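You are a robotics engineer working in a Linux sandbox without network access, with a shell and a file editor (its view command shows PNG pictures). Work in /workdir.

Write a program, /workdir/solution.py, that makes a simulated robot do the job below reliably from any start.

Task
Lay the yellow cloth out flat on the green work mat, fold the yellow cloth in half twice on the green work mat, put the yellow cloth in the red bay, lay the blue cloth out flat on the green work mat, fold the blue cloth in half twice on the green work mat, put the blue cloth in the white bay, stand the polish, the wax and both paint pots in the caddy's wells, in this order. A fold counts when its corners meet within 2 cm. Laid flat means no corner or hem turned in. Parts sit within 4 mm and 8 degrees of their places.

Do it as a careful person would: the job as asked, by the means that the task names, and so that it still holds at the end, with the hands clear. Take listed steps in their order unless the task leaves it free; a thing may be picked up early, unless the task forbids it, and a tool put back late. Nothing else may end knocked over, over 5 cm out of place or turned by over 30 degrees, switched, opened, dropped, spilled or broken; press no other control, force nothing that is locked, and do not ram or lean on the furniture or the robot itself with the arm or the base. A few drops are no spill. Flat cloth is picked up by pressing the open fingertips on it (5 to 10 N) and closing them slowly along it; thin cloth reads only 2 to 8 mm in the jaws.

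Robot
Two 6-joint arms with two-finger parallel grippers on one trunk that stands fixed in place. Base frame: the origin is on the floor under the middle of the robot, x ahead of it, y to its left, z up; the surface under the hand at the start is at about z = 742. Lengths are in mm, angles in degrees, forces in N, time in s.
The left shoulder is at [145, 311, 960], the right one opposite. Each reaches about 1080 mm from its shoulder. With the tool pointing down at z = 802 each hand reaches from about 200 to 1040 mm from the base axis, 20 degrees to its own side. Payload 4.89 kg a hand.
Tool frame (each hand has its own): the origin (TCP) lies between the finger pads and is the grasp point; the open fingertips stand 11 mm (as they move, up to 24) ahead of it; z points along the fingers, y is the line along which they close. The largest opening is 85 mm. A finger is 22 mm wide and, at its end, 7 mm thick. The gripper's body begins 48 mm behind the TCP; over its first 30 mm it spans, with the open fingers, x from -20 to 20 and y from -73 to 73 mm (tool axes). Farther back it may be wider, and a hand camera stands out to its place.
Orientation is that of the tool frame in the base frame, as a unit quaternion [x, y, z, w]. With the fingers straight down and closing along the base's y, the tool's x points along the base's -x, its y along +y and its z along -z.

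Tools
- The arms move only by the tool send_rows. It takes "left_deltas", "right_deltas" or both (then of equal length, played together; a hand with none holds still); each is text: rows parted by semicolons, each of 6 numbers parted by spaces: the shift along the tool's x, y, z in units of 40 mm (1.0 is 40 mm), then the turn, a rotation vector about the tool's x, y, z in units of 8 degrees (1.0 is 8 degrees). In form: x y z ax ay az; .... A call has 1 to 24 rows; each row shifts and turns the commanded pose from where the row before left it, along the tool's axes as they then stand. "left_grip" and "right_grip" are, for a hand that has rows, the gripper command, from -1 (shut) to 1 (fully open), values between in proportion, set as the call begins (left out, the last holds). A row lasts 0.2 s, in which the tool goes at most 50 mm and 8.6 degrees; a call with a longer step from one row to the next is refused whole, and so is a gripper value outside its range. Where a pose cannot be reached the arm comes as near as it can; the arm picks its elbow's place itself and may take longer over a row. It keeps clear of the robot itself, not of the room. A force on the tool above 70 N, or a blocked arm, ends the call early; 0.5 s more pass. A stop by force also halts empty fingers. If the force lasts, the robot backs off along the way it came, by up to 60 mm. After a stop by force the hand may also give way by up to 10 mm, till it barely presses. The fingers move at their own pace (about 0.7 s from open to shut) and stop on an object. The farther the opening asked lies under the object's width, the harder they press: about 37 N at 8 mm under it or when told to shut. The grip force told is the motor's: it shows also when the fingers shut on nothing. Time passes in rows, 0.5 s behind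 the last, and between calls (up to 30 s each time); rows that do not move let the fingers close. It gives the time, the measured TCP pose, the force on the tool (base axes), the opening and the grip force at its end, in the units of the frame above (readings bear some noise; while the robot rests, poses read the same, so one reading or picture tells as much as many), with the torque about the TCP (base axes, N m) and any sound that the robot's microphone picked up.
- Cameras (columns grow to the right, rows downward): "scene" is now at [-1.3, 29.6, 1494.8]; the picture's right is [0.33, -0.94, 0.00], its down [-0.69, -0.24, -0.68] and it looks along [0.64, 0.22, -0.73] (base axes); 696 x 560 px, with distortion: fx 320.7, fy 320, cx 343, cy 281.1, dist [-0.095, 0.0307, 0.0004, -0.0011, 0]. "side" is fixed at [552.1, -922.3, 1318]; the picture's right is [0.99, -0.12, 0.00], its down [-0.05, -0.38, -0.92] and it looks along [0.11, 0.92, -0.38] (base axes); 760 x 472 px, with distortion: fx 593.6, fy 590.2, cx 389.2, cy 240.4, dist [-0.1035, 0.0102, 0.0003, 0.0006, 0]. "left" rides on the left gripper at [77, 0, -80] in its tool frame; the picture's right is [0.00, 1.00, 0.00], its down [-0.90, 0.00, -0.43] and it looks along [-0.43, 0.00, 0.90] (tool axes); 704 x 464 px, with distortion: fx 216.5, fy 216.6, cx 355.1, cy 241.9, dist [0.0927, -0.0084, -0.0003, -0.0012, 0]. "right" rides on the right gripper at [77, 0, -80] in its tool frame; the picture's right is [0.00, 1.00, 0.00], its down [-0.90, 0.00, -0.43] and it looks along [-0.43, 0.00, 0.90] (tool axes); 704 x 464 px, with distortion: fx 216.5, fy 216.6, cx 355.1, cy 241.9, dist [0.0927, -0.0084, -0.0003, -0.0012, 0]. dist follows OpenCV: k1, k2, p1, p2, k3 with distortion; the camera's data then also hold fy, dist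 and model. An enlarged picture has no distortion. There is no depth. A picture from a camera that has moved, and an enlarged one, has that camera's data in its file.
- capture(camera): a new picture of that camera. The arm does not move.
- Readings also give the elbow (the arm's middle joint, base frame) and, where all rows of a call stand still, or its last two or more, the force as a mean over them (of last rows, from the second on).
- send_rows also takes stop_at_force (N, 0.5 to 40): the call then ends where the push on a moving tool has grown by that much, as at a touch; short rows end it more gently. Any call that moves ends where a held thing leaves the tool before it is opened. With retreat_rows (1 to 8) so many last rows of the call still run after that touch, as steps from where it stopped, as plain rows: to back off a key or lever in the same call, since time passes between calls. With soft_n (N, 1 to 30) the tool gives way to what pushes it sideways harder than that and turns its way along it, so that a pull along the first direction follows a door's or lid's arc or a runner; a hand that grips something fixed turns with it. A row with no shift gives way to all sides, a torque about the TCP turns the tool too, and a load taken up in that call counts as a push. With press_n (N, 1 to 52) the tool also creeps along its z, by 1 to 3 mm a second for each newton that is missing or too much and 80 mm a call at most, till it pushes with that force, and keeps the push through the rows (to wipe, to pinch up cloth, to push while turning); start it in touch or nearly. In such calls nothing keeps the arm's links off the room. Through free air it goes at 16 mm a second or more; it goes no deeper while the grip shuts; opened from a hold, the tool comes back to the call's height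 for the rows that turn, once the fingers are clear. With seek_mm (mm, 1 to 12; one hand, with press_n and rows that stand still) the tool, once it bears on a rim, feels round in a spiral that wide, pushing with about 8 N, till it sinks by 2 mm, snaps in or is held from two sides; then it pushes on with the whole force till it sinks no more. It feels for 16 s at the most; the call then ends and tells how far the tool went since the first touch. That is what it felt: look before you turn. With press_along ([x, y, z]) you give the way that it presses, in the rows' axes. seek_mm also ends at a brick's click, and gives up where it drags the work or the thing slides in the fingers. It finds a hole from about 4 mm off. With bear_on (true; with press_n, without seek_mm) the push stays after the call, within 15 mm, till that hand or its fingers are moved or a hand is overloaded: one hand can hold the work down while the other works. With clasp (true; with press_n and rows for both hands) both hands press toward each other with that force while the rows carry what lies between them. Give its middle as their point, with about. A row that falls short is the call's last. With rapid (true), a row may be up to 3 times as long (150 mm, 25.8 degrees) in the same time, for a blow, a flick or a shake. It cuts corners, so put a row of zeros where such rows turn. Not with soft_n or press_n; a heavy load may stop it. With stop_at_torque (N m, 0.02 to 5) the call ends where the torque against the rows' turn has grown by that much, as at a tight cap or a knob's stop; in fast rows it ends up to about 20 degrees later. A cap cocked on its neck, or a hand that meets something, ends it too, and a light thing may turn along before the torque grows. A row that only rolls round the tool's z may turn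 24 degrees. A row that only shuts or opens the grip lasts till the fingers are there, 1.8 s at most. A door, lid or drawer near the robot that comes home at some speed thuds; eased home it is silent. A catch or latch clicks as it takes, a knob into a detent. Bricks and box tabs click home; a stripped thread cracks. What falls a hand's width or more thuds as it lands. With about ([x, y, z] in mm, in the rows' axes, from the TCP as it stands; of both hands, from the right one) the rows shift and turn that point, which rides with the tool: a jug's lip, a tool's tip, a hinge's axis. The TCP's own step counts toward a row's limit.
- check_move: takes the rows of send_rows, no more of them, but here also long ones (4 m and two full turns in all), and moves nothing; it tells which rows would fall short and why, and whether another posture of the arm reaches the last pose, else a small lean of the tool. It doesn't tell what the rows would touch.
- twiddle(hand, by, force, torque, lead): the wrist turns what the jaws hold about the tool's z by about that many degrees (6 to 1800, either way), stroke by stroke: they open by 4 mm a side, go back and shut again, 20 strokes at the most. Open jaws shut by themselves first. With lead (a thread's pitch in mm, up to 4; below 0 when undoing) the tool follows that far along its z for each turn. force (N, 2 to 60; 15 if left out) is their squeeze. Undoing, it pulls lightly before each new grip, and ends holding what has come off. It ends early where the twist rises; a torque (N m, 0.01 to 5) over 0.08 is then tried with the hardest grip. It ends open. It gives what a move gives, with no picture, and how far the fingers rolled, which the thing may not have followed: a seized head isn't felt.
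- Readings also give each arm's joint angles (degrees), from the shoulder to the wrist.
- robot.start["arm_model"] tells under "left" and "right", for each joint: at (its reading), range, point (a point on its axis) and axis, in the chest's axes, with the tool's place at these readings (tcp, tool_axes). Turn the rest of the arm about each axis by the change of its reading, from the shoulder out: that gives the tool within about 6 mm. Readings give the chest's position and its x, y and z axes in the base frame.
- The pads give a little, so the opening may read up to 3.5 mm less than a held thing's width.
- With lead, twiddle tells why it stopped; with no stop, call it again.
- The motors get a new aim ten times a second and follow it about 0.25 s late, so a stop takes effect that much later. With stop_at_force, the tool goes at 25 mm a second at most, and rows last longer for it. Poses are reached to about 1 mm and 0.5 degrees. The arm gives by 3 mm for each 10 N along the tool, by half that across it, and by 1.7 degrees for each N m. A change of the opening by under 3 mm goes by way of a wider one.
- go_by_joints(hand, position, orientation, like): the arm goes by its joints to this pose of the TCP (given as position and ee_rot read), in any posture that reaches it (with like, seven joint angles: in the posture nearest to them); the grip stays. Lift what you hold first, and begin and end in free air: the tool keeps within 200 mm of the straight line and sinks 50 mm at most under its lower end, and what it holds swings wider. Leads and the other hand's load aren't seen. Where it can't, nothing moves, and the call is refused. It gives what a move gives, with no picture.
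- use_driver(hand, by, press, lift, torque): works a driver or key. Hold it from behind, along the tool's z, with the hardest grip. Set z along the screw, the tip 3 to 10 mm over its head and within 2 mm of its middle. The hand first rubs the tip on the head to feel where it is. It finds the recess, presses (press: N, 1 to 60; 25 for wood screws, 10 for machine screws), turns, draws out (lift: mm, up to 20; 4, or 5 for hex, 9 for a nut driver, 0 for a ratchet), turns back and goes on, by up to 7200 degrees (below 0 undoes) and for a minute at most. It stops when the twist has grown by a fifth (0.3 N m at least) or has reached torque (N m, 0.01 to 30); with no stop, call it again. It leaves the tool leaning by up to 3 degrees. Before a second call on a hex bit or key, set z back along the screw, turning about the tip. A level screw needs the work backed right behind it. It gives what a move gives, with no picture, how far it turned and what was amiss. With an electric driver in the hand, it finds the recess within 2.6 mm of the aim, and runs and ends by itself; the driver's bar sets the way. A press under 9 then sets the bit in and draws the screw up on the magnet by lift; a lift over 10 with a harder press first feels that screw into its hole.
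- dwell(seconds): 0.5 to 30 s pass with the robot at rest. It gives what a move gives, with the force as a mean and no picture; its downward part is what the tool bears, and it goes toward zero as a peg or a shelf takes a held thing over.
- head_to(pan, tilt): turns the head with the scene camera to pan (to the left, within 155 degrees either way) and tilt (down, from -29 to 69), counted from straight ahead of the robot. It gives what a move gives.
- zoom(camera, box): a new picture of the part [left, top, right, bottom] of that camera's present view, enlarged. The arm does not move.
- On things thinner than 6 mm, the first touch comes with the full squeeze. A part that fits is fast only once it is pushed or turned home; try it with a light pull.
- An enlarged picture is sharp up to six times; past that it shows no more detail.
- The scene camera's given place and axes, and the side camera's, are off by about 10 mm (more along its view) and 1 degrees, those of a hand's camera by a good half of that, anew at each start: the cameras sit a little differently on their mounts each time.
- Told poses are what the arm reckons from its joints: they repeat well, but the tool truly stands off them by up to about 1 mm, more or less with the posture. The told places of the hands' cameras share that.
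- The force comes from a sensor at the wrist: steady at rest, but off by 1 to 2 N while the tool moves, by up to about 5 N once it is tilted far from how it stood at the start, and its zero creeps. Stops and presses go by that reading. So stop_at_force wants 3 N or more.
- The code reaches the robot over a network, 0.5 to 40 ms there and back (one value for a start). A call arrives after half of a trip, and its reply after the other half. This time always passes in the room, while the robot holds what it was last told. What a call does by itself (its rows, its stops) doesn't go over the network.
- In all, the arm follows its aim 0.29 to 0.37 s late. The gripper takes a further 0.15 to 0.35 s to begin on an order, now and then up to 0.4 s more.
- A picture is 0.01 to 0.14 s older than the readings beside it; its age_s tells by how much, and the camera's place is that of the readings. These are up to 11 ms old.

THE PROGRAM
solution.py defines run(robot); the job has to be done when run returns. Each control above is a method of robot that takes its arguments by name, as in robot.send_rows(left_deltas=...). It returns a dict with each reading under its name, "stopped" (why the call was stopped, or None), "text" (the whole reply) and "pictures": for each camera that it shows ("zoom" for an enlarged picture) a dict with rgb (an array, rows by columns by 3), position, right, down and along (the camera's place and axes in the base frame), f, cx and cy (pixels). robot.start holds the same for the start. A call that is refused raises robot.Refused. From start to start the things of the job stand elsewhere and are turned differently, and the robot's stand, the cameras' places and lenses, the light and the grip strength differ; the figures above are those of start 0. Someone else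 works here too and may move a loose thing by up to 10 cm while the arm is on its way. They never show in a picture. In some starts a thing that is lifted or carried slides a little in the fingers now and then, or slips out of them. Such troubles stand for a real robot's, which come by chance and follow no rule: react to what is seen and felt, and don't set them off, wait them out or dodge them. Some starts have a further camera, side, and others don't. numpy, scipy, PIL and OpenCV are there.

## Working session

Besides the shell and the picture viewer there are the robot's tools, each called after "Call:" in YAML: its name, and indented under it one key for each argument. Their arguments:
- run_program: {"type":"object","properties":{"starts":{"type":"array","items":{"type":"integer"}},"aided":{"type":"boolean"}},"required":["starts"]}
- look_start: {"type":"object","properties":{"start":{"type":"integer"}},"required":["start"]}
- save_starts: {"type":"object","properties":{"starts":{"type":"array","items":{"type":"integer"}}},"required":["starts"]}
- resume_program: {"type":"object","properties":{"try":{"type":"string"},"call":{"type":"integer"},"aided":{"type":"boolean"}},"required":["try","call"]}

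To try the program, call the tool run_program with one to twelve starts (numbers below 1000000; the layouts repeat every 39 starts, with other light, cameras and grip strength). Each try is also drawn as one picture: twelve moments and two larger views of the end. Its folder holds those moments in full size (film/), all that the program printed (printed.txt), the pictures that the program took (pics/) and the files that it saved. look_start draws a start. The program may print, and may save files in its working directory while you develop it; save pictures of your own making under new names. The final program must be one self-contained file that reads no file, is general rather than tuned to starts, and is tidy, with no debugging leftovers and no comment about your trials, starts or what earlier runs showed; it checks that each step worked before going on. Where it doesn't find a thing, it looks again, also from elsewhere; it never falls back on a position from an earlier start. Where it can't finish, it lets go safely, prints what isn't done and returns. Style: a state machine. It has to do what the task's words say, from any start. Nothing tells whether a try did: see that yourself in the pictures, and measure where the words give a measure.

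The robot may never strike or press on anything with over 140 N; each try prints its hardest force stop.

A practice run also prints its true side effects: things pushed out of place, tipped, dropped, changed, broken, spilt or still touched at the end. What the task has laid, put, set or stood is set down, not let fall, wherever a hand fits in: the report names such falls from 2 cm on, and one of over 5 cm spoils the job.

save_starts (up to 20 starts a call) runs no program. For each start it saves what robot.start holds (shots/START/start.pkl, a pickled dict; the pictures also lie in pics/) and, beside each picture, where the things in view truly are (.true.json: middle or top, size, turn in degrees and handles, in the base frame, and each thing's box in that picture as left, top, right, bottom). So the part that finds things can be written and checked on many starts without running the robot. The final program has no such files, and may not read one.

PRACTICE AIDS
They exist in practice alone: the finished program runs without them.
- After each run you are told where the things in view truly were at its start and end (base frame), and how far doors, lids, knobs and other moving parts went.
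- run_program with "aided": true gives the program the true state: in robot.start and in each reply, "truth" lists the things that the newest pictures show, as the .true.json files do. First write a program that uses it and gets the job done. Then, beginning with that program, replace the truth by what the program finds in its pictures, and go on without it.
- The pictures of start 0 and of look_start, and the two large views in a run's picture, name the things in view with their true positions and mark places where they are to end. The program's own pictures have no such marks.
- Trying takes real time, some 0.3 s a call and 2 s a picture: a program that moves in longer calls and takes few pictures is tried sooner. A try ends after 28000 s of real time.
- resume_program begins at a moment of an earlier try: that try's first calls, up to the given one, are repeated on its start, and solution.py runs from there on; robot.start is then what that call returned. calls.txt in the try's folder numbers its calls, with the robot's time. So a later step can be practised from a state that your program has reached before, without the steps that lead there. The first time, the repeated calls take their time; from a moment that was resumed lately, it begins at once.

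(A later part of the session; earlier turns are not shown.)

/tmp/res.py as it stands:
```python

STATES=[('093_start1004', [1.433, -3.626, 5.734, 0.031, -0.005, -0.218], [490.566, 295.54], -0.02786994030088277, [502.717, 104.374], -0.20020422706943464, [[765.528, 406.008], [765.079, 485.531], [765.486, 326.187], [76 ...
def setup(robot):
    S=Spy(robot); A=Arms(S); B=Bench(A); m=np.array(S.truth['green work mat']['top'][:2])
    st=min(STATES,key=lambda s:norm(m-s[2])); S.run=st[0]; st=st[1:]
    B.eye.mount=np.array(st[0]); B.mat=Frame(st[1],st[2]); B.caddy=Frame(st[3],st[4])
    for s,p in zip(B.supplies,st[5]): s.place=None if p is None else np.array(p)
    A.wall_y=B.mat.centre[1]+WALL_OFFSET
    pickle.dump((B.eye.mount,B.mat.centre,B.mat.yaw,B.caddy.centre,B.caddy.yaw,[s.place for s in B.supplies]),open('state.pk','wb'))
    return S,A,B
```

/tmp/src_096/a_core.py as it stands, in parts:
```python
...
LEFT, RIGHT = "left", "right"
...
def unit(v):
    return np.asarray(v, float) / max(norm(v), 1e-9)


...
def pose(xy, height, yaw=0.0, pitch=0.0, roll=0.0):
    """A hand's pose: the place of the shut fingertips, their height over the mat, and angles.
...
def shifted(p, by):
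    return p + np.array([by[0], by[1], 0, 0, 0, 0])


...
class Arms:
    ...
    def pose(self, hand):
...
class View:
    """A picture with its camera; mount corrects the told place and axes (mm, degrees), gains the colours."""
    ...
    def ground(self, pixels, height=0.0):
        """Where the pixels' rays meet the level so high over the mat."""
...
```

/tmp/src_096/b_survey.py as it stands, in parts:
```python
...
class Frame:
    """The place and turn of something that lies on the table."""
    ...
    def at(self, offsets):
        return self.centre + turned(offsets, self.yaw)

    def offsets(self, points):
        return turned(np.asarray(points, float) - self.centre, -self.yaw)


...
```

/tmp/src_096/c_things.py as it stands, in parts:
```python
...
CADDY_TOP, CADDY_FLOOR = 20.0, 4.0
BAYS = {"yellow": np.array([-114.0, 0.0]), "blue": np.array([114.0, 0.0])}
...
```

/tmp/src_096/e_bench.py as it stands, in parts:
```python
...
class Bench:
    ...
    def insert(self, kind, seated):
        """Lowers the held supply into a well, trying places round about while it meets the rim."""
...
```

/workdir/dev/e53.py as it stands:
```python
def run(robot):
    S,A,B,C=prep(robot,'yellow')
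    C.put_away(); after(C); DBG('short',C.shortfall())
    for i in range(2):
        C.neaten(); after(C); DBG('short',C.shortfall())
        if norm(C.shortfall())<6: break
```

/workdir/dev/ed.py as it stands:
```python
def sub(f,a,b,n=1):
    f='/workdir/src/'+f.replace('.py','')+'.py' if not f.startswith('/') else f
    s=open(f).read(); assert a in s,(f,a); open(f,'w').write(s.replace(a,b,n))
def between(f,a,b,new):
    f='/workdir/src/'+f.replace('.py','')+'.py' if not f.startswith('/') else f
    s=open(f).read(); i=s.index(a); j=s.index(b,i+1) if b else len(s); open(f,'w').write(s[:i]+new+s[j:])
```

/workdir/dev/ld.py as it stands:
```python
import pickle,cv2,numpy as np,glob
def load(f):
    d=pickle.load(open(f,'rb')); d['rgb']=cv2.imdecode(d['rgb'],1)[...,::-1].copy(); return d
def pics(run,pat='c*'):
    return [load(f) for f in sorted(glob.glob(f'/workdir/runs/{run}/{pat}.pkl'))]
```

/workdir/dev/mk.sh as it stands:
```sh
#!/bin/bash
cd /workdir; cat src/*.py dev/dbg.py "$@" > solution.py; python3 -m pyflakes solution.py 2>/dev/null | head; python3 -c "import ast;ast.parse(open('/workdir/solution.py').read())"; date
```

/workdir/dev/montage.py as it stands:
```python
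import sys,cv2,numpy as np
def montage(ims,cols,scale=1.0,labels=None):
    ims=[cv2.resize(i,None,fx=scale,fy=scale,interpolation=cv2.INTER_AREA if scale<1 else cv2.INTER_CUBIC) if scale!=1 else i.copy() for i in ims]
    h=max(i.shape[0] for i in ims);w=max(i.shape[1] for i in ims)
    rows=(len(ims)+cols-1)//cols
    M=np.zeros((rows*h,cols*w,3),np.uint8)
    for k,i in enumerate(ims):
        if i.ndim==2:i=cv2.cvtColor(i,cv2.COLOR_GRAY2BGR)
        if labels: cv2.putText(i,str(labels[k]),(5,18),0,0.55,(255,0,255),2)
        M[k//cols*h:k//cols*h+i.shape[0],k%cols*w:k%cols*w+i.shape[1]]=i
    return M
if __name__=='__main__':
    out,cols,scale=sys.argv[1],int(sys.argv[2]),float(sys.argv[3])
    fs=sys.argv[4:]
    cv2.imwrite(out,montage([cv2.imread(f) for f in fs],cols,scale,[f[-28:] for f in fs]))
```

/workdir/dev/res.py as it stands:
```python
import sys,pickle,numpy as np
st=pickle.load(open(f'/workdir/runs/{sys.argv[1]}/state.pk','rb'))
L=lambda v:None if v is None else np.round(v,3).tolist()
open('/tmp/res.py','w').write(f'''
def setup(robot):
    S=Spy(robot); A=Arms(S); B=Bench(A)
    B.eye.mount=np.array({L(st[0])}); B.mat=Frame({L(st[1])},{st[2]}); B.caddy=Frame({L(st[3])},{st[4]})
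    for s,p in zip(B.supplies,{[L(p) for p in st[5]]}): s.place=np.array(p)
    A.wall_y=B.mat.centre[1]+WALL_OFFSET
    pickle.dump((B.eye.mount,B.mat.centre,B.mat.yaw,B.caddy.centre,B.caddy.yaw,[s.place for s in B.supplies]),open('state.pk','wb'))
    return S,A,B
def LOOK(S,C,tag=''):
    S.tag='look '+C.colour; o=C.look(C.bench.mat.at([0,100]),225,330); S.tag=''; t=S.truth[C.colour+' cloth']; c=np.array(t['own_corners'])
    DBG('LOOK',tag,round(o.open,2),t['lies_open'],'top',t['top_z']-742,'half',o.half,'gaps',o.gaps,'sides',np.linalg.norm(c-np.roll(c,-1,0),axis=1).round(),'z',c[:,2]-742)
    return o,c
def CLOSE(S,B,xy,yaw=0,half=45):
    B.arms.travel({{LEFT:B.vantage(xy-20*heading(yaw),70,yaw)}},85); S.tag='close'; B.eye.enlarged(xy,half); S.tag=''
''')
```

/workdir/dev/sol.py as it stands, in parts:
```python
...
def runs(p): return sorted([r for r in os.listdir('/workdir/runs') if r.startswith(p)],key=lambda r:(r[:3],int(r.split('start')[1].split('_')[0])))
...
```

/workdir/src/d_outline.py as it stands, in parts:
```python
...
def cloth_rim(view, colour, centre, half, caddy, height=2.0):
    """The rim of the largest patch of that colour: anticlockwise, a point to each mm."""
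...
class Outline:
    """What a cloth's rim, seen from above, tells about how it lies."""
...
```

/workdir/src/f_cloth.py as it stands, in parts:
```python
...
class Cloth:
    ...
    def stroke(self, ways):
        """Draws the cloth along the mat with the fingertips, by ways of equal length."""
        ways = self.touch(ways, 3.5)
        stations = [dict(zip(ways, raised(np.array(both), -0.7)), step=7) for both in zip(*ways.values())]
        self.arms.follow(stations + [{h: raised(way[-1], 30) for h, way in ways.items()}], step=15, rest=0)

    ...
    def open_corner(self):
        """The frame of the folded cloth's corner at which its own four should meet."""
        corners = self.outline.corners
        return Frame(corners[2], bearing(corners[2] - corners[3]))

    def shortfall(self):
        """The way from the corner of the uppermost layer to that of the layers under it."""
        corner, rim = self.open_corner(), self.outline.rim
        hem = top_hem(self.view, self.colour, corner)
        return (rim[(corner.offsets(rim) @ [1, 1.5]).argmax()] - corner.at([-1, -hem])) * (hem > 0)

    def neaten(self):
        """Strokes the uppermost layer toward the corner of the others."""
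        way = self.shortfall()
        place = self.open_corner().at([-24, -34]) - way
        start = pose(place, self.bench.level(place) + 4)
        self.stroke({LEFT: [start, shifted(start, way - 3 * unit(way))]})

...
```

Call:
resume_program:
  try: "093_start1004"
  call: 170
  aided: true

```text
start 1004: the program crashed; ended at 366 s after 27 calls; force stops 0; side effects: none; picture: runs/097_start1004/film.png
truly, at the start (base frame, mm): yellow cloth middle [399.0, 710.0, 757.0], its own corners [[309.0, 709.0, 742.0], [381.0, 697.0, 741.0], [486.0, 667.0, 741.0], [479.0, 775.0, 743.0]], 24% lying open; green work mat top [490.0, 295.0, 742.0], turned -90.0 degrees; red bay top [389.0, 103.0, 746.0], turned -90.0 degrees; blue cloth middle [653.0, 676.0, 753.0], its own corners [[565.0, 704.0, 742.0], [621.0, 641.0, 741.0], [685.0, 631.0, 753.0], [655.0, 778.0, 742.0]], 30% lying open; white bay top [617.0, 103.0, 746.0], turned -90.0 degrees; polish bottle middle [652.0, 405.0, 786.0], turned 177.0 degrees; wax tin middle [509.0, 423.0, 760.0], turned 42.0 degrees; paint pot middle [677.0, 235.0, 762.0], turned -97.0 degrees; paint pot middle [601.0, 361.0, 762.0], turned 8.0 degrees; polishing caddy middle [503.0, 103.0, 752.0], turned -90.0 degrees; instruction sheet middle [385.0, -150.0, 750.0], its own corners [[273.0, -87.0, 750.0], [288.0, -235.0, 750.0], [497.0, -213.0, 750.0], [482.0, -66.0, 750.0]], 100% lying open; parts scale middle [665.0, -250.0, 759.0], turned -90.0 degrees; parts scale tare button middle [579.0, -305.0, 769.0], slid to -0.0 (shut 0.0, open 2.0)
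truly, at the end (base frame, mm): yellow cloth middle [398.0, 114.0, 751.0], its own corners [[467.0, 176.0, 752.0], [465.0, 160.0, 751.0], [461.0, 166.0, 747.0], [463.0, 160.0, 747.0]], 26% lying open; green work mat top [490.0, 295.0, 742.0], turned -90.0 degrees; red bay top [389.0, 103.0, 746.0], turned -90.0 degrees; blue cloth middle [653.0, 676.0, 753.0], its own corners [[565.0, 704.0, 742.0], [621.0, 641.0, 741.0], [685.0, 631.0, 753.0], [655.0, 778.0, 742.0]], 30% lying open; white bay top [617.0, 103.0, 746.0], turned -90.0 degrees; polish bottle middle [766.0, 405.0, 784.0], turned 177.0 degrees; wax tin middle [766.0, 486.0, 758.0], turned 42.0 degrees; paint pot middle [766.0, 244.0, 760.0], turned -97.0 degrees; paint pot middle [766.0, 325.0, 760.0], turned 8.0 degrees; instruction sheet middle [385.0, -150.0, 750.0], its own corners [[273.0, -87.0, 750.0], [288.0, -235.0, 750.0], [497.0, -213.0, 750.0], [482.0, -66.0, 750.0]], 100% lying open; polishing caddy middle [503.0, 103.0, 752.0], turned -90.0 degrees; parts scale tare button middle [579.0, -305.0, 769.0], slid to -0.0 (shut 0.0, open 2.0); parts scale middle [665.0, -250.0, 759.0], turned -90.0 degrees; art brush middle [650.0, -392.0, 755.0], turned -1.0 degrees; art brush middle [665.0, -420.0, 755.0], turned 2.0 degrees
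truly, parts that move: parts scale tare button slides from 0 (shut) to 2 (open) mm: -0 at the start, -0 to -0 on the way, -0 at the end
Traceback (most recent call last):
  File "solution.py", line 1899, in run
    C.neaten(); after(C); DBG('short',C.shortfall())
    ~~~~~~~~^^
  File "solution.py", line 1519, in neaten
    self.stroke({LEFT: [start, shifted(start, way - 3 * unit(way))]})
    ~~~~~~~~~~~^^^^^^^^^^^^^^^^^^^^^^^^^^^^^^^^^^^^^^^^^^^^^^^^^^^^^^
  File "solution.py", line 1252, in stroke
    ways = self.touch(ways, 3.5)
  File "solution.py", line 1245, in touch
    raise Setback(f"the {self.colour} cloth is out of reach")
<run_path>.Setback: the yellow cloth is out of reach
```

```bash
cd /workdir; d=$(ls -d runs/* | tail -1); echo $d; cut -c1-220 $d/log.txt
```

```text
runs/097_start1004
[2 321s] before [0 0 7] [ -2 -11   5] [-6 -7  1] [ -4 -14   1]
[15 340s]    arch [-0.7  2.6  6.3] [ 0.  -0.5  0.6]
[20 349s]    held 1.6
[27 366s] after [ 0  0 10] [ -2 -16   9] [ -6 -10   5] [ -4 -16   5] [115.  139.4 130.7 118.8] 0.04033367335796356 [-54.  -61.9] [77.4 80.8]
[27 366s] short [ 0.6 14.3]
```

```bash
cd /workdir && grep -h "   bay" runs/093*/log.txt | sed 's/array//g' | cut -c1-80; python3 - <<'EOF'
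import sys; sys.path.insert(0,'/workdir/dev')
from ed import *
between('f_cloth','    def neaten','    def unevenness','''    def neaten(self):
        """Strokes the uppermost layer of the cloth in the bay toward the corner of the others."""
        bay, way = self.bay(), self.shortfall()
        end = pose(bay.at(np.clip(bay.offsets(self.open_corner().at([-22, -32])), -47, 47)), CADDY_FLOOR + 4)
        self.stroke({LEFT: [shifted(end, 3 * unit(way) - way), end]})

''')
EOF
dev/mk.sh /tmp/res.py dev/lib7.py dev/e53.py
```

```text
[193 366s]    bay (([-57. , -64.9]), ([76.8, 74. ]))
[245 471s]    bay (([-55. , -69.7]), ([76.8, 68.8]))
[385 748s]    bay (([-73.2, -72.3]), ([63.8, 66.2]))
[215 382s]    bay (([-72.2, -72.2]), ([58.2, 69.1]))
[230 439s]    bay (([-78.5, -68.9]), ([59.9, 73.8]))
[360 702s]    bay (([-60.9, -69.1]), ([67.1, 62.1]))
[177 345s]    bay (([-60.8, -71.9]), ([68.9, 58.9]))
[415 852s]    bay (([-58. , -68.8]), ([71.9, 66.9]))
[278 543s]    bay (([-62. , -70.1]), ([70.6, 57.8]))
[412 812s]    bay (([-60.1, -71.7]), ([71.9, 63.2]))
[348 688s]    bay (([-57.9, -66.9]), ([74.9, 66.9]))
[408 822s]    bay (([-62.1, -64.8]), ([70.8, 64.9]))
[313 609s]    bay (([-62. , -66.9]), ([68., 63.]))
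[443 882s]    bay (([-59.1, -70.7]), ([79., 70.]))
[222 426s]    bay (([-71.8, -74.3]), ([61.8, 63.7]))
[376 750s]    bay (([-70.3, -59.9]), ([61.8, 72.1]))
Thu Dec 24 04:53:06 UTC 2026
```

Call:
resume_program:
  try: "093_start1004"
  call: 170
  aided: true

```text
start 1004: the program ran to its end; ended at 404 s after 50 calls; force stops 0; side effects: none; picture: runs/098_start1004/film.png
truly, at the start (base frame, mm): yellow cloth middle [399.0, 710.0, 757.0], its own corners [[309.0, 709.0, 742.0], [381.0, 697.0, 741.0], [486.0, 667.0, 741.0], [479.0, 775.0, 743.0]], 24% lying open; green work mat top [490.0, 295.0, 742.0], turned -90.0 degrees; red bay top [389.0, 103.0, 746.0], turned -90.0 degrees; blue cloth middle [653.0, 676.0, 753.0], its own corners [[565.0, 704.0, 742.0], [621.0, 641.0, 741.0], [685.0, 631.0, 753.0], [655.0, 778.0, 742.0]], 30% lying open; white bay top [617.0, 103.0, 746.0], turned -90.0 degrees; polish bottle middle [652.0, 405.0, 786.0], turned 177.0 degrees; wax tin middle [509.0, 423.0, 760.0], turned 42.0 degrees; paint pot middle [677.0, 235.0, 762.0], turned -97.0 degrees; paint pot middle [601.0, 361.0, 762.0], turned 8.0 degrees; polishing caddy middle [503.0, 103.0, 752.0], turned -90.0 degrees; instruction sheet middle [385.0, -150.0, 750.0], its own corners [[273.0, -87.0, 750.0], [288.0, -235.0, 750.0], [497.0, -213.0, 750.0], [482.0, -66.0, 750.0]], 100% lying open; parts scale middle [665.0, -250.0, 759.0], turned -90.0 degrees; parts scale tare button middle [579.0, -305.0, 769.0], slid to -0.0 (shut 0.0, open 2.0)
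truly, at the end (base frame, mm): yellow cloth middle [403.0, 109.0, 750.0], its own corners [[473.0, 156.0, 766.0], [473.0, 145.0, 758.0], [472.0, 150.0, 747.0], [473.0, 147.0, 752.0]], 26% lying open; green work mat top [490.0, 295.0, 742.0], turned -90.0 degrees; red bay top [389.0, 103.0, 746.0], turned -90.0 degrees; blue cloth middle [653.0, 676.0, 753.0], its own corners [[565.0, 704.0, 742.0], [621.0, 641.0, 741.0], [685.0, 631.0, 753.0], [655.0, 778.0, 742.0]], 30% lying open; white bay top [617.0, 103.0, 746.0], turned -90.0 degrees; polish bottle middle [766.0, 405.0, 784.0], turned 177.0 degrees; wax tin middle [766.0, 486.0, 758.0], turned 42.0 degrees; paint pot middle [766.0, 244.0, 760.0], turned -97.0 degrees; paint pot middle [766.0, 325.0, 760.0], turned 8.0 degrees; instruction sheet middle [385.0, -150.0, 750.0], its own corners [[273.0, -87.0, 750.0], [288.0, -235.0, 750.0], [497.0, -213.0, 750.0], [482.0, -66.0, 750.0]], 100% lying open; polishing caddy middle [503.0, 103.0, 752.0], turned -90.0 degrees; parts scale tare button middle [579.0, -305.0, 769.0], slid to -0.0 (shut 0.0, open 2.0); parts scale middle [665.0, -250.0, 759.0], turned -90.0 degrees; art brush middle [650.0, -392.0, 755.0], turned -1.0 degrees; art brush middle [665.0, -420.0, 755.0], turned 2.0 degrees
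truly, parts that move: parts scale tare button slides from 0 (shut) to 2 (open) mm: -0 at the start, -0 to -0 on the way, -0 at the end
```

```bash
cd /workdir; d=$(ls -d runs/* | tail -1); echo $d; cut -c1-220 $d/log.txt; tail -22 $d/trace.txt | cut -c1-200
```

```text
runs/098_start1004
[2 321s] before [0 0 7] [ -2 -11   5] [-6 -7  1] [ -4 -14   1]
[15 340s]    arch [-0.3  2.8  6.2] [-0.1 -0.6  1.3]
[20 349s]    held 2.0
[27 366s] after [ 0  0 26] [  0 -12  18] [-1 -6  8] [ 0 -9 12] [111.3 142.6 134.8 129.4] 0.03761015459895134 [-54.9 -72.8] [90.4 79.5]
[27 366s] short [-0.4 10.6]
[38 384s] after [ 0  0 25] [  0 -11  17] [-1 -6  5] [ 0 -9 11] [112.1 143.  133.3 130.2] 0.03689637780189514 [-55.6 -72.6] [88.8 79.7]
[38 384s] short [-0.1 11.8]
[50 403s] after [ 0  0 24] [  0 -11  16] [-1 -6  5] [ 0 -9 10] [112.2 143.4 133.4 129.5] 0.03583715111017227 [-55.4 -72.8] [88.6 78.9]
[50 403s] short [-1.7 12.5]
29 371.1 l 6 [ 0.  0. 29.] {} -> [436.3 125.6  19.5] F [-0.4, -0.3, 0.3] m 0.15 w 0.0 
30 373.0 l 6 [0. 0. 9.] {'stop_at_force': 8} -> [436.2 125.1  10.6] F [0.0, 0.1, 0.1] m 0.01 w 0.0 
31 374.4 l 4 [0.  0.  0.8] {} -> [436.2 125.2   9.3] F [-0.4, -0.6, -0.2] m -0.05 w 0.0 
32 375.9 l 4 [0.  0.  0.9] {} -> [436.4 125.2   8.4] F [-0.3, -0.8, -0.3] m -0.09 w 0.0 
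33 377.3 l 4 [0.  0.  0.9] {} -> [436.4 125.2   8.4] F [-0.5, -0.7, -0.1] m -0.1 w 0.0 
34 378.8 l 4 [0.  0.  0.9] {} -> [436.1 125.1   7.3] F [-0.3, 0.2, -0.6] m -0.51 w 0.0 
35 380.2 l 4 [0. 0. 1.] {} -> [436.2 125.3   6.6] F [-0.5, -0.3, 2.2] m 2.03 w 0.0 
36 382.2 l 7 [  0.3   7.6 -38. ] {} -> [435.6 132.8  43.8] F [-0.4, -0.4, -1.1] m - w 0.0 
37 383.9 l 5 [   2.1  -28.6 -156.4] {'left_grip': 1.0, 'right_grip': 1.0} -> [433.7 103.8 200.5] F [0.4, -0.4, -0.1] m - w 85.2 
37 383.9 r 5 [0. 0. 0.] {'left_grip': 1.0, 'right_grip': 1.0} -> [ 430.1 -124.4  199.4] F [-0.3, 0.3, -0.2] m - w 85.2 
39 387.4 l 4 [ -2.2  20.5 152. ] {'left_grip': -1.0} -> [435.7 125.   48.2] F [-0.9, -0.3, 0.0] m - w 0.0 
40 389.2 l 6 [ 0.  0. 29.] {} -> [436.1 125.   18.9] F [-0.6, -0.6, 0.4] m 0.3 w 0.0 
41 391.1 l 6 [0. 0. 9.] {'stop_at_force': 8} -> [436.  124.9  10.3] F [-0.4, 0.3, -0.4] m -0.3 w 0.0 
42 392.5 l 4 [0. 0. 1.] {} -> [436.  125.    9.3] F [-0.1, 0.2, 0.2] m -0.11 w 0.0 
43 394.0 l 4 [0.  0.  0.9] {} -> [435.9 124.9   8.4] F [0.0, 0.1, -0.1] m -0.16 w 0.0 
44 395.4 l 4 [0.  0.  0.9] {} -> [435.9 125.    7.4] F [0.0, 0.2, -0.3] m -0.09 w 0.0 
45 396.9 l 4 [0.  0.  0.9] {} -> [435.8 125.    6.7] F [-0.2, 0.2, 0.5] m 0.71 w 0.0 
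46 398.3 l 4 [0.  0.  0.7] {} -> [435.8 125.    6.4] F [-0.1, -0.2, 1.9] m 1.69 w 0.0 
47 399.8 l 4 [0.  0.  0.4] {} -> [435.8 125.    6.4] F [-0.2, 0.1, 2.1] m 2.1 w 0.0 
48 401.8 l 7 [  0.1   8.8 -38. ] {} -> [436.  133.8  43.6] F [-0.4, -0.5, -0.1] m - w 0.0 
49 403.4 l 5 [   2.1  -29.3 -156.8] {'left_grip': 1.0, 'right_grip': 1.0} -> [434.  104.5 200.2] F [-0.5, -0.2, -0.4] m - w 84.8 
49 403.4 r 5 [0. 0. 0.] {'left_grip': 1.0, 'right_grip': 1.0} -> [ 430.  -124.5  199.3] F [-1.3, 0.6, 0.2] m - w 85.2 
```

```bash
cd /workdir && cat > /tmp/bx.py <<'EOF'
exec(open('/workdir/dev/sol.py').read())
import re
for r in [r for p in sys.argv[1].split(',') for r in runs(p)]:
    if not os.path.exists(f'/workdir/runs/{r}/state.pk'): continue
    st=pickle.load(open(f'/workdir/runs/{r}/state.pk','rb')); K=Frame(st[3],st[4]); lc=-99
    for l in open(f'/workdir/runs/{r}/log.txt'):
        if re.search('check_bay >|check_square >|before|after',l):
            c=int(l[1:].split()[0]); skip=c-lc<9; lc=c
            if skip: continue
            d=load(f'/workdir/runs/{r}/c{c:04d}_zoom.pkl'); col='blue' if 'blue' in d['tag'] else 'yellow'; v=View(d,st[0])
            rim=cloth_rim(v,col,v.ground(v.size/2),200,K,8); o=Outline(rim); b=K.offsets(o.corners)-BAYS[col]
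            if 'square' in l or 'before' in l: s=b.mean(0),o.frame.yaw-K.yaw
            else: print(r[:3],r[9:],col[0],'from',s[0].round(),round(s[1]),'x',b[:,0].round(),'y',b[:,1].round(),'fold',round(b[:2,0].mean()),'tail',round(b[2:,0].mean()))
EOF
python3 /tmp/bx.py 093,097,098; cat dev/e4[5-9].py | head -80; ls dev
```

```text
SLOW=True
def run(robot):
    S,A,B=setup(robot); C=Cloth(B,'yellow'); C.centre=np.array(S.truth['yellow cloth']['centre'][:2]); K=B.caddy
    o=ALL2(S,C,'start')
    for i in range(3):
        g=C.brink(); DBG('off',g.offsets(o.frame.centre),o.frame.yaw-g.yaw)
        if norm(g.offsets(o.frame.centre))<14 and abs(o.frame.yaw-g.yaw)<15: break
        C.glide(g); o=ALL2(S,C,'glided')
    C.turn_out(); o=ALL2(S,C,'scraped')
    C.glide(C.home()); o=ALL2(S,C,'home'); DBG(o.frame.yaw)
def run(robot):
    S,A,B=setup(robot); C=Cloth(B,'yellow'); C.centre=B.mat.at([0,80]); ALL2(S,C,'before')
    span,f=LIFT(C,GRIPS(C,-1),20); SHAKE(C,span,f,[(0,0)],step=20); A.stay(HANDS,4); HANG(S,C,'hang')
    SHAKE(C,span,f,[(100,0)]); 
    for i in range(2): HANG(S,C,'swing %.2f'%S.last['time_s'])
    for i in range(3): S.dwell(seconds=0.6); HANG(S,C,'swing %.2f'%S.last['time_s'])
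    SHAKE(C,span,f,[(50,0),(0,0),(0,0)]); A.stay(HANDS,8); HANG(S,C,'rest')
    for a in (35,72):
        SHAKE(C,span,f,[(a,0),(-a,0)]*4+[(0,0)]); HANG(S,C,'just'); A.stay(HANDS,8); HANG(S,C,'shake%d'%a)
    SHAKE(C,span,f,[(0,100),(0,-30)]*3+[(0,0)]); A.stay(HANDS,5); HANG(S,C,'vertical')
    SHAKE(C,span,f,[(80,0),(0,0),(-80,0),(0,0)]*2); HANG(S,C,'just'); A.stay(HANDS,12); HANG(S,C,'swings')
    SHAKE(C,span,f,[(160,0)],250,15); A.stay(HANDS,8); HANG(S,C,'ready')
    SHAKE(C,span,f,[(160-a,z) for a,z in ((105,250),(195,160),(260,75),(295,30),(305,18))],0); HANG(S,C,'laid')
    A.withdraw(HANDS); ALL2(S,C,'after')
def DRAG(S,C,h,start,shift,force,extra=0,n=3):
    A=C.arms; p=pose(start,0,0 if h==LEFT else 60)
    if h==RIGHT: A.travel({LEFT:C.bench.vantage(C.bench.mat.at([0,330]),150)},rest=0)
    a,b=[raised(q,-extra) for q in C.touch({h:[p,shifted(p,shift)]},force)[h]]; log=[(A.pose(h)[2],A.force(h))]
    for s in np.linspace(0,1,n+1)[1:]:
        A.move(h,a+s*(b-a),step=7,rest=3); log.append((A.pose(h)[2],A.force(h)))
        if h==RIGHT: S.tag='t'; C.bench.eye.enlarged(C.bench.mat.at([-60,270]),160); S.tag=''
    DBG('  drag',h,shift,round(arm_shape(h,a)[1]),*[f'{z:.1f}{f}' for z,f in log]); A.move(h,raised(b,30),rest=0); C.centre=C.outline.frame.centre+shift
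def SCRAPE(S,C,jut,force,extra):
    mat=C.bench.mat; o=C.outline; c=o.frame.centre; y=mat.offsets(o.corners[2:])[:,1].min()
    d=np.array([-60-mat.offsets(c)[0],309+jut-y])
    if norm(d)>15:
        DRAG(S,C,LEFT,c+unit(d)*(o.half[1]-jut-15),d,force,extra); o=ALL2(S,C,'out'); DBG('   moved',o.frame.centre-c,o.frame.yaw)
    DRAG(S,C,RIGHT,o.frame.centre-[0,o.half[1]-25],np.array([0,LANE_Y-mat.offsets(o.frame.centre)[1]]),3.5,0.7,6); return ALL2(S,C,'scraped')
def run(robot):
    S,A,B=setup(robot); C=Cloth(B,'yellow'); C.centre=B.mat.at([0,80]); ALL2(S,C,'before')
    G={h:shifted(p,[25,0]) for h,p in GRIPS(C,-1).items()}; C.spread(G,-1); o=ALL2(S,C,'hem')
    C.smooth(); o=ALL2(S,C,'smoothed'); C.glide(Frame(o.frame.centre,o.frame.yaw-90)); o=ALL2(S,C,'turned')
    o=SCRAPE(S,C,55,3.5,0.7)
def run(robot):
    S,A,B=setup(robot); C=Cloth(B,'yellow'); C.centre=B.mat.at([0,80]); ALL2(S,C,'before')
    for s in (-1,1):
        C.spread(GRIPS(C,s),s); o=ALL2(S,C,'spread')
    C.smooth(); ALL2(S,C,'smooth')
    C.fold_once(); k=C.look_at_strip(); J=Job.__new__(Job); J.cloths=[C]; J.bench=B; STRIP(J,k)
def run(robot):
    S,A,B=setup(robot); C=Cloth(B,'yellow'); C.trace(np.array(S.truth['yellow cloth']['centre'][:2]),130,6); DBG('before',*REL(C))
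    tow2(C,arch(C,16,(74,64,54,44),12,38)); o=C.look(C.bay().centre,120,200,10); DBG('after',*REL(C),o.sides,C.unevenness())
corners.py
cstat.py
dbg.py
e1.py
e10.py
e11.py
e12.py
e13.py
e14.py
e15.py
e16.py
e17.py
e18.py
e19.py
e2.py
e20.py
e21.py
e22.py
e23.py
e24.py
e25.py
e26.py
e27.py
e28.py
e29.py
e3.py
e30.py
e31.py
e32.py
e33.py
e34.py
e35.py
e36.py
e37.py
e38.py
e39.py
e4.py
e40.py
e41.py
e42.py
e43.py
e44.py
e45.py
e46.py
e47.py
e48.py
e49.py
e5.py
e50.py
e51.py
e52.py
e53.py
e6.py
e7.py
e8.py
e9.py
ear.py
ed.py
final.py
kin.py
last.sh
layers.py
ld.py
lib0.py
lib1.py
lib2.py
lib3.py
lib4.py
lib5.py
lib6.py
lib7.py
log.sh
looks.py
main.py
mk.sh
mock.py
montage.py
own.py
pick.py
res.py
res2.py
seq.py
short.py
sol.py
sq2.py
squares.py
story.py
strips.py
tab.py
tab2.py
tagged.py
tail.sh
tg2.py
vis.pyTraceback (most recent call last):
  File "/tmp/bx.py", line 10, in <module>
    d=load(f'/workdir/runs/{r}/c{c:04d}_zoom.pkl'); col='blue' if 'blue' in d['tag'] else 'yellow'; v=View(d,st[0])
  File "/workdir/dev/ld.py", line 3, in load
    d=pickle.load(open(f,'rb')); d['rgb']=cv2.imdecode(d['rgb'],1)[...,::-1].copy(); return d
                  ~~~~^^^^^^^^
FileNotFoundError: [Errno 2] No such file or directory: '/workdir/runs/093_start54/c0158_zoom.pkl'
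```

```bash
cd /workdir && sed -i "s/|before|after'/|\\\\] before|\\\\] after'/" /tmp/bx.py; python3 /tmp/bx.py 093,097,098 2>&1 | tail -20
```

```text
093 1004 y from [173. 252.] -3 x [-59.  63.  80. -49.] y [-52. -68.  70.  76.] fold 2 tail 16
093 1008 y from [126. 245.] -4 x [-55.  61.  79. -48.] y [-51. -71.  55.  70.] fold 3 tail 16
093 1008 b from [-102.  248.] -2 x [-58.  61.  65. -73.] y [-74. -68.  70.  50.] fold 2 tail -4
093 1012 y from [121. 249.] -2 x [-62.  59.  51. -73.] y [-74. -66.  72.  55.] fold -1 tail -11
093 1013 y from [129. 246.] -3 x [-51.  62.  52. -83.] y [-70. -50.  76.  51.] fold 6 tail -16
093 1013 b from [-98. 249.] -4 x [-56.  64.  68. -63.] y [-58. -70.  62.  61.] fold 4 tail 3
093 1014 y from [126. 249.] -3 x [-58.  63.  70. -60.] y [-69. -73.  55.  61.] fold 3 tail 5
093 1014 b from [-103.  245.] -6 x [-60.  57.  73. -53.] y [-39. -73.  60.  68.] fold -1 tail 10
093 1018 y from [127. 245.] -5 x [-56.  62.  68. -61.] y [-69. -71.  58.  57.] fold 3 tail 4
093 1018 b from [-98. 249.] -1 x [-58.  62.  77. -61.] y [-63. -72.  63.  61.] fold 2 tail 8
093 1023 y from [128. 246.] -3 x [-55.  51.  74. -51.] y [-51. -72.  66.  68.] fold -2 tail 12
093 1026 y from [173. 250.] -4 x [-55.  58.  71. -61.] y [-60. -67.  62.  65.] fold 1 tail 5
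093 1034 y from [128. 251.] -2 x [-54.  65.  66. -63.] y [-62. -67.  64.  63.] fold 6 tail 2
093 1034 b from [-104.  245.] -6 x [-61.  61.  80. -45.] y [-59. -70.  55.  73.] fold 0 tail 17
093 1038 y from [174. 247.] -3 x [-54.  62.  54. -73.] y [-83. -58.  64.  50.] fold 4 tail -9
093 1038 b from [-55. 245.] -4 x [-59.  63.  59. -73.] y [-59. -56.  72.  69.] fold 2 tail -7
097 1004 y from [173. 252.] -2 x [-56.  58.  79. -52.] y [-39. -64.  75.  81.] fold 1 tail 14
098 1004 y from [173. 253.] -2 x [-58.  50.  94. -39.] y [-49. -80.  57.  80.] fold -4 tail 27
098 1004 y from [173. 253.] -2 x [-58.  50.  93. -40.] y [-49. -80.  58.  80.] fold -4 tail 27
098 1004 y from [173. 253.] -2 x [-58.  50.  92. -40.] y [-50. -80.  58.  80.] fold -4 tail 26
```

```bash
cd /workdir && cat dev/tg2.py; cat > /tmp/ar.py <<'EOF'
exec(open('/workdir/dev/sol.py').read())
ims=[];lab=[]
for r,c in [('093_start1008',378),('093_start1018',405),('093_start1013',223),('093_start1038',215),('097_start1004',20)]:
    for f in sorted(glob.glob(f'/workdir/runs/{r}/c*_zoom.pkl')):
        n=int(f[-13:-9])
        if c-8<=n<=c+1:
            d=load(f); ims.append(cv2.resize(d['rgb'][...,::-1],(420,360),interpolation=cv2.INTER_AREA)); lab.append(f"{r[9:]} {n} w{d['readings']['right_width']}")
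cv2.imwrite('/tmp/m.png',montage(ims,3,1,lab))
EOF
python3 /tmp/ar.py
```

```text
exec(open('/workdir/dev/sol.py').read())
r,cols,w=sys.argv[1],int(sys.argv[2]),int(sys.argv[3]); import re
ims=[];lab=[]
for f in sorted(glob.glob(f'/workdir/runs/{r}*/c*.pkl')):
    d=load(f)
    if re.match(sys.argv[4],d['tag']): im=d['rgb'][...,::-1]; ims.append(cv2.resize(im,None,fx=w/im.shape[1],fy=w/im.shape[1],interpolation=cv2.INTER_AREA)); lab.append(d['tag'])
cv2.imwrite('/tmp/m.png',montage(ims,cols,1,lab)); print(len(ims))
```

View /tmp/m.png

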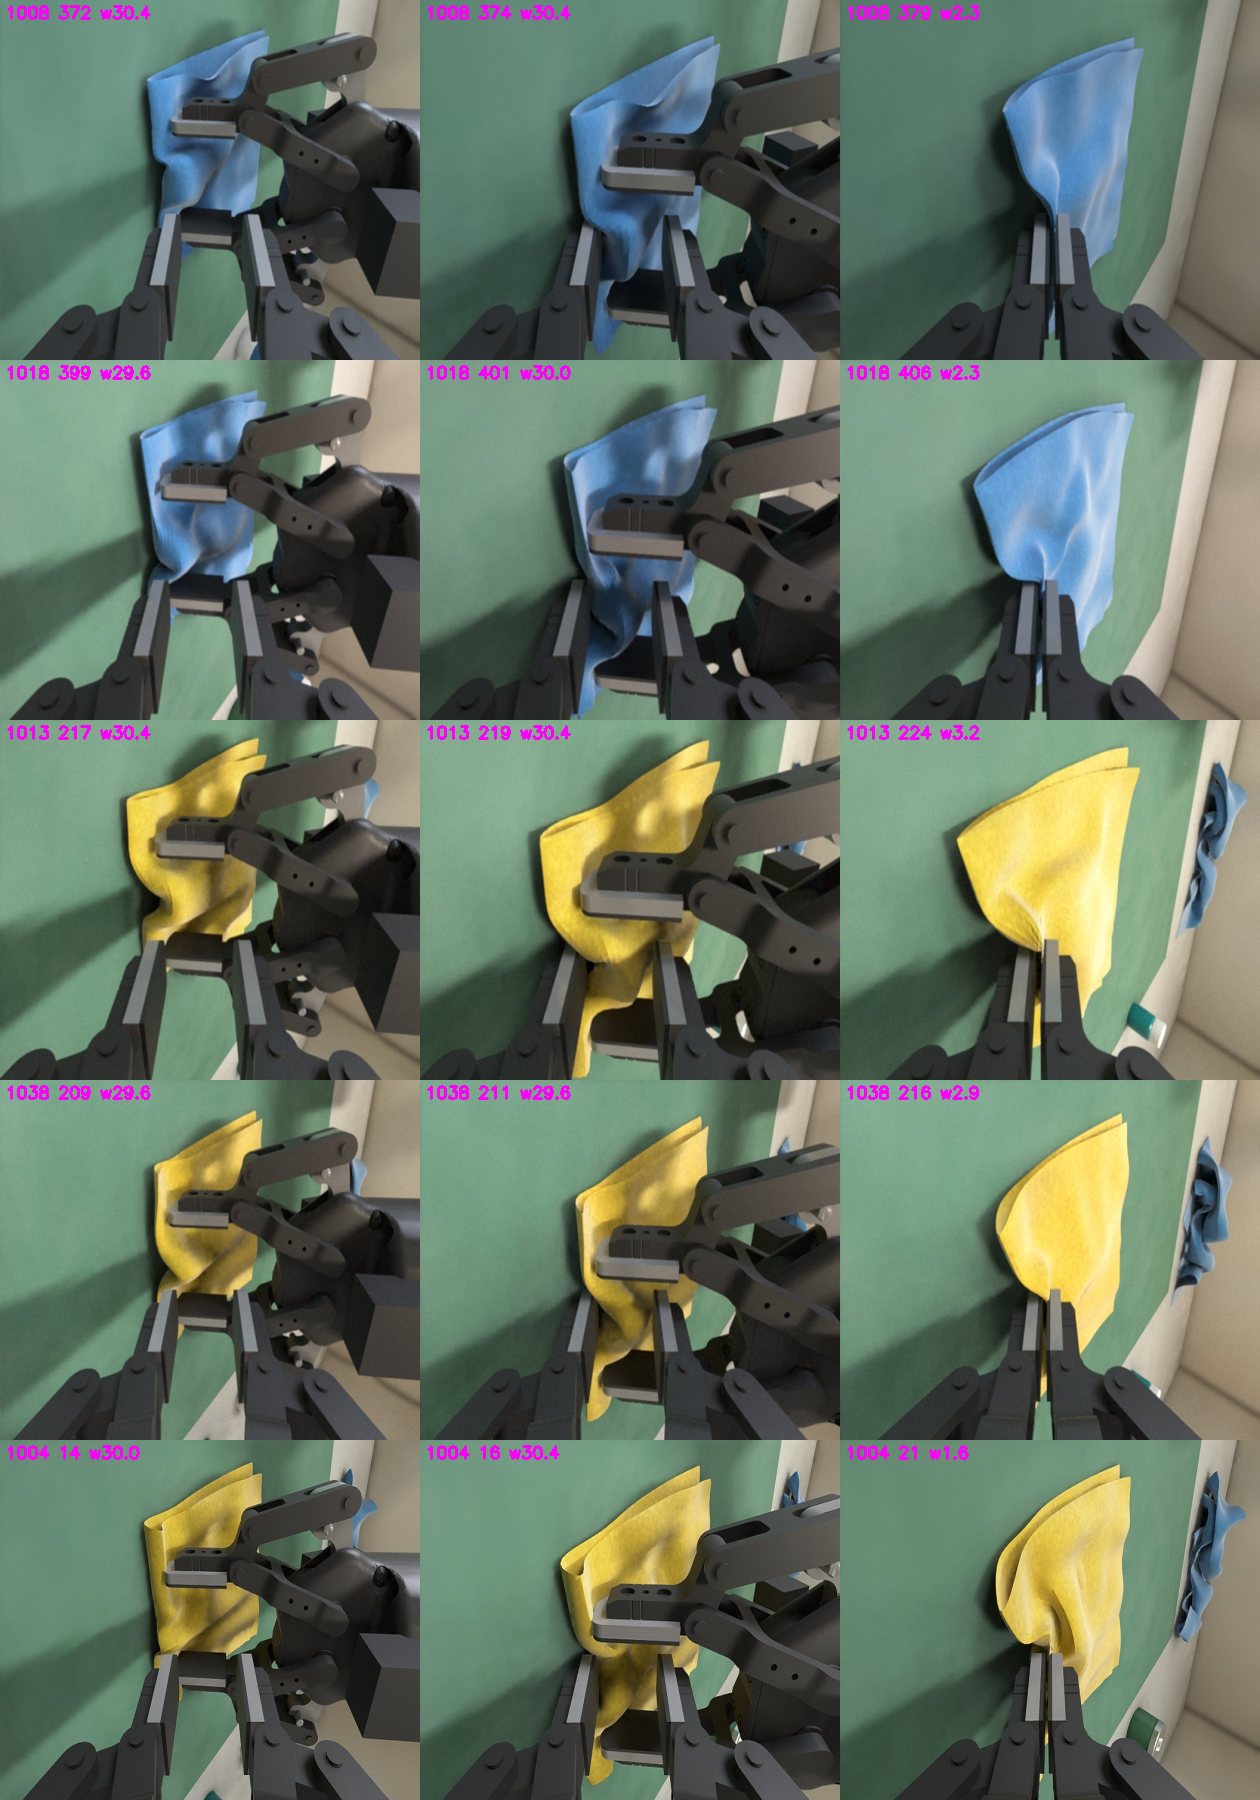

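```bash
cd /workdir && for d in runs/094* runs/095* runs/096*; do echo $d; cut -c1-170 $d/log.txt; done; python3 dev/tg2.py 094 4 440 't s'
```

```text
runs/094_start1004
[2 321s] before [0 0 7] [ -2 -11   5] [-6 -7  1] [ -4 -14   1]
[15 340s]    arch [-0.2  2.1  6.3] [-0.2 -0.5  1.1]
[20 349s]    held 1.6
[24 352s] s0 [120. 196.] [ 50. -49.   0.  38.] [0 0 5] [-9 -9  5] [-11  -4   1] [-14  -9   1]
[27 354s] s2 [ 70. 176.] [ 50. -61.   0.  36.] [0 0 5] [-12  -5   5] [-11   0   1] [-16  -4   1]
[30 356s] s4 [ 19. 148.] [ 50. -61.   0.  24.] [0 0 5] [-12  -5   5] [-11   1   1] [-16  -3   1]
[33 358s] s6 [-17. 110.] [ 50. -47.   0.  18.] [0 0 6] [-11  -7   4] [-11  -2   1] [-14  -7   1]
[36 361s] s8 [-6. 62.] [50. -8.  0. 38.] [0 0 6] [ -8 -12   4] [-9 -9  1] [ -9 -14   1]
[39 362s] s10 [ 0. 20.] [50. -0.  0. 38.] [0 0 2] [ -7 -11  15] [ -7 -11   2] [ -6 -15   6]
[42 364s] s12 [ -0. -25.] [32. -0.  0. 38.] [ 0  0 23] [ -5 -13  12] [-7 -7  5] [ -6 -12   6]
[45 366s] s14 [ -0. -47.] [19. -0.  0. 28.] [0 0 9] [ -5 -18  11] [ -6 -12   5] [ -4 -17   5]
[48 368s] open [ -0. -47.] [19. -0.  0. 28.] [ 0  0 10] [ -4 -17  10] [ -6 -12   5] [ -4 -17   5]
[52 371s] off [  0. -61.] [70. -0.  0. 28.] [ 0  0 10] [ -4 -17  10] [ -6 -12   5] [ -4 -17   5]
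[54 374s] after [ 0  0 10] [ -4 -17  10] [ -6 -12   5] [ -4 -17   5] [116.5 141.5 131.4 120.3] 0.036438874900341034 [-52.9 -61.8] [82.4 82.8]
runs/095_start1004
[2 321s] before [0 0 7] [ -2 -11   5] [-6 -7  1] [ -4 -14   1]
[16 341s]    arch [0.2 2.5 5.6] [ 0.1 -0.5  1.1]
[21 350s]    held 1.6
[25 352s] s0 [174. 228.] [70. -6.  0. 40.] [0 0 3] [ -1 -12   4] [ -6 -11   1] [ -5 -17   1]
[28 354s] s1 [178. 267.] [120.  -6.   0.  30.] [0 0 4] [ -6 -36  11] [-27 -66   2] [-11 -37   1]
[31 356s] s2 [179. 277.] [160.  -6.   0.  25.] [0 0 4] [  9 -48  47] [-20 -83  45] [ -6 -33   0]
[35 363s] s3 [ 0. 30.] [160.  -0.   0.  25.] [0 0 1] [  63 -116   46] [  39 -138   38] [ 12 -27   1]
[38 365s] s4 [-0. 25.] [125.  -0.   0.  30.] [0 0 4] [  67 -123   15] [  37 -160    5] [  4 -33   0]
[41 366s] s5 [0. 0.] [95. -0.  0. 38.] [0 0 5] [  68 -120    5] [  38 -151    5] [  4 -32   1]
[44 368s] s6 [  0. -28.] [58. -0.  0. 38.] [0 0 3] [  73 -119    5] [  41 -143    5] [  3 -32   1]
[47 370s] s7 [ -0. -50.] [19. -0.  0. 28.] [0 0 1] [  81 -106    5] [  45 -128    5] [  2 -20  12]
[51 373s] off [ -0. -64.] [70. -0.  0. 28.] [0 0 1] [  79 -106    5] [  43 -128    5] [  2 -21   9]
[53 376s] after [0 0 1] [  79 -106    5] [  43 -128    5] [  2 -21   9] [ 81.9 196.6  42.  235.8] 0.1968645304441452 [-65.3 -74.9] [ 61.7 128.9]
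runs/096_start1004
[2 321s] before [0 0 7] [ -2 -11   5] [-6 -7  1] [ -4 -14   1]
[8 329s] pressed [-1.2 -0.7  4.1] [0.  0.  1.1 0.  0.  0. ]
[11 335s] turned [0 0 6] [10 -3  6] [ 8 -5  1] [14 -5  1] [124.8 130.6 137.1 131.6] -6.007347106933594
[23 356s]    arch [-1.4  1.7  9.5] [ 0.1 -0.2  1.1]
[28 365s]    held 2.0
[32 369s] s0 [ 69. 175.] [ 50. -61.   0.  36.] [0 0 5] [  7 -10   5] [41  1  2] [44 -6  3]
[35 372s] s4 [-17. 110.] [ 50. -47.   0.  18.] [0 0 6] [ 8 -9  6] [78  4  1] [79 -3  4]
[38 376s] s8 [ 0. 20.] [50. -0.  0. 38.] [0 0 7] [12 -3  6] [75 60  1] [79 54  4]
[41 378s] s12 [ -0. -47.] [19. -0.  0. 28.] [ 0  0 17] [12  1 15] [71 62 11] [76 58 23]
[45 385s] after [ 0  0 16] [12  0 15] [71 62 10] [76 58 22] [146.6 182.5 114.1 219.9] 0.21165619790554047 [-66.  -72.9] [ 94.9 129. ]
16
```

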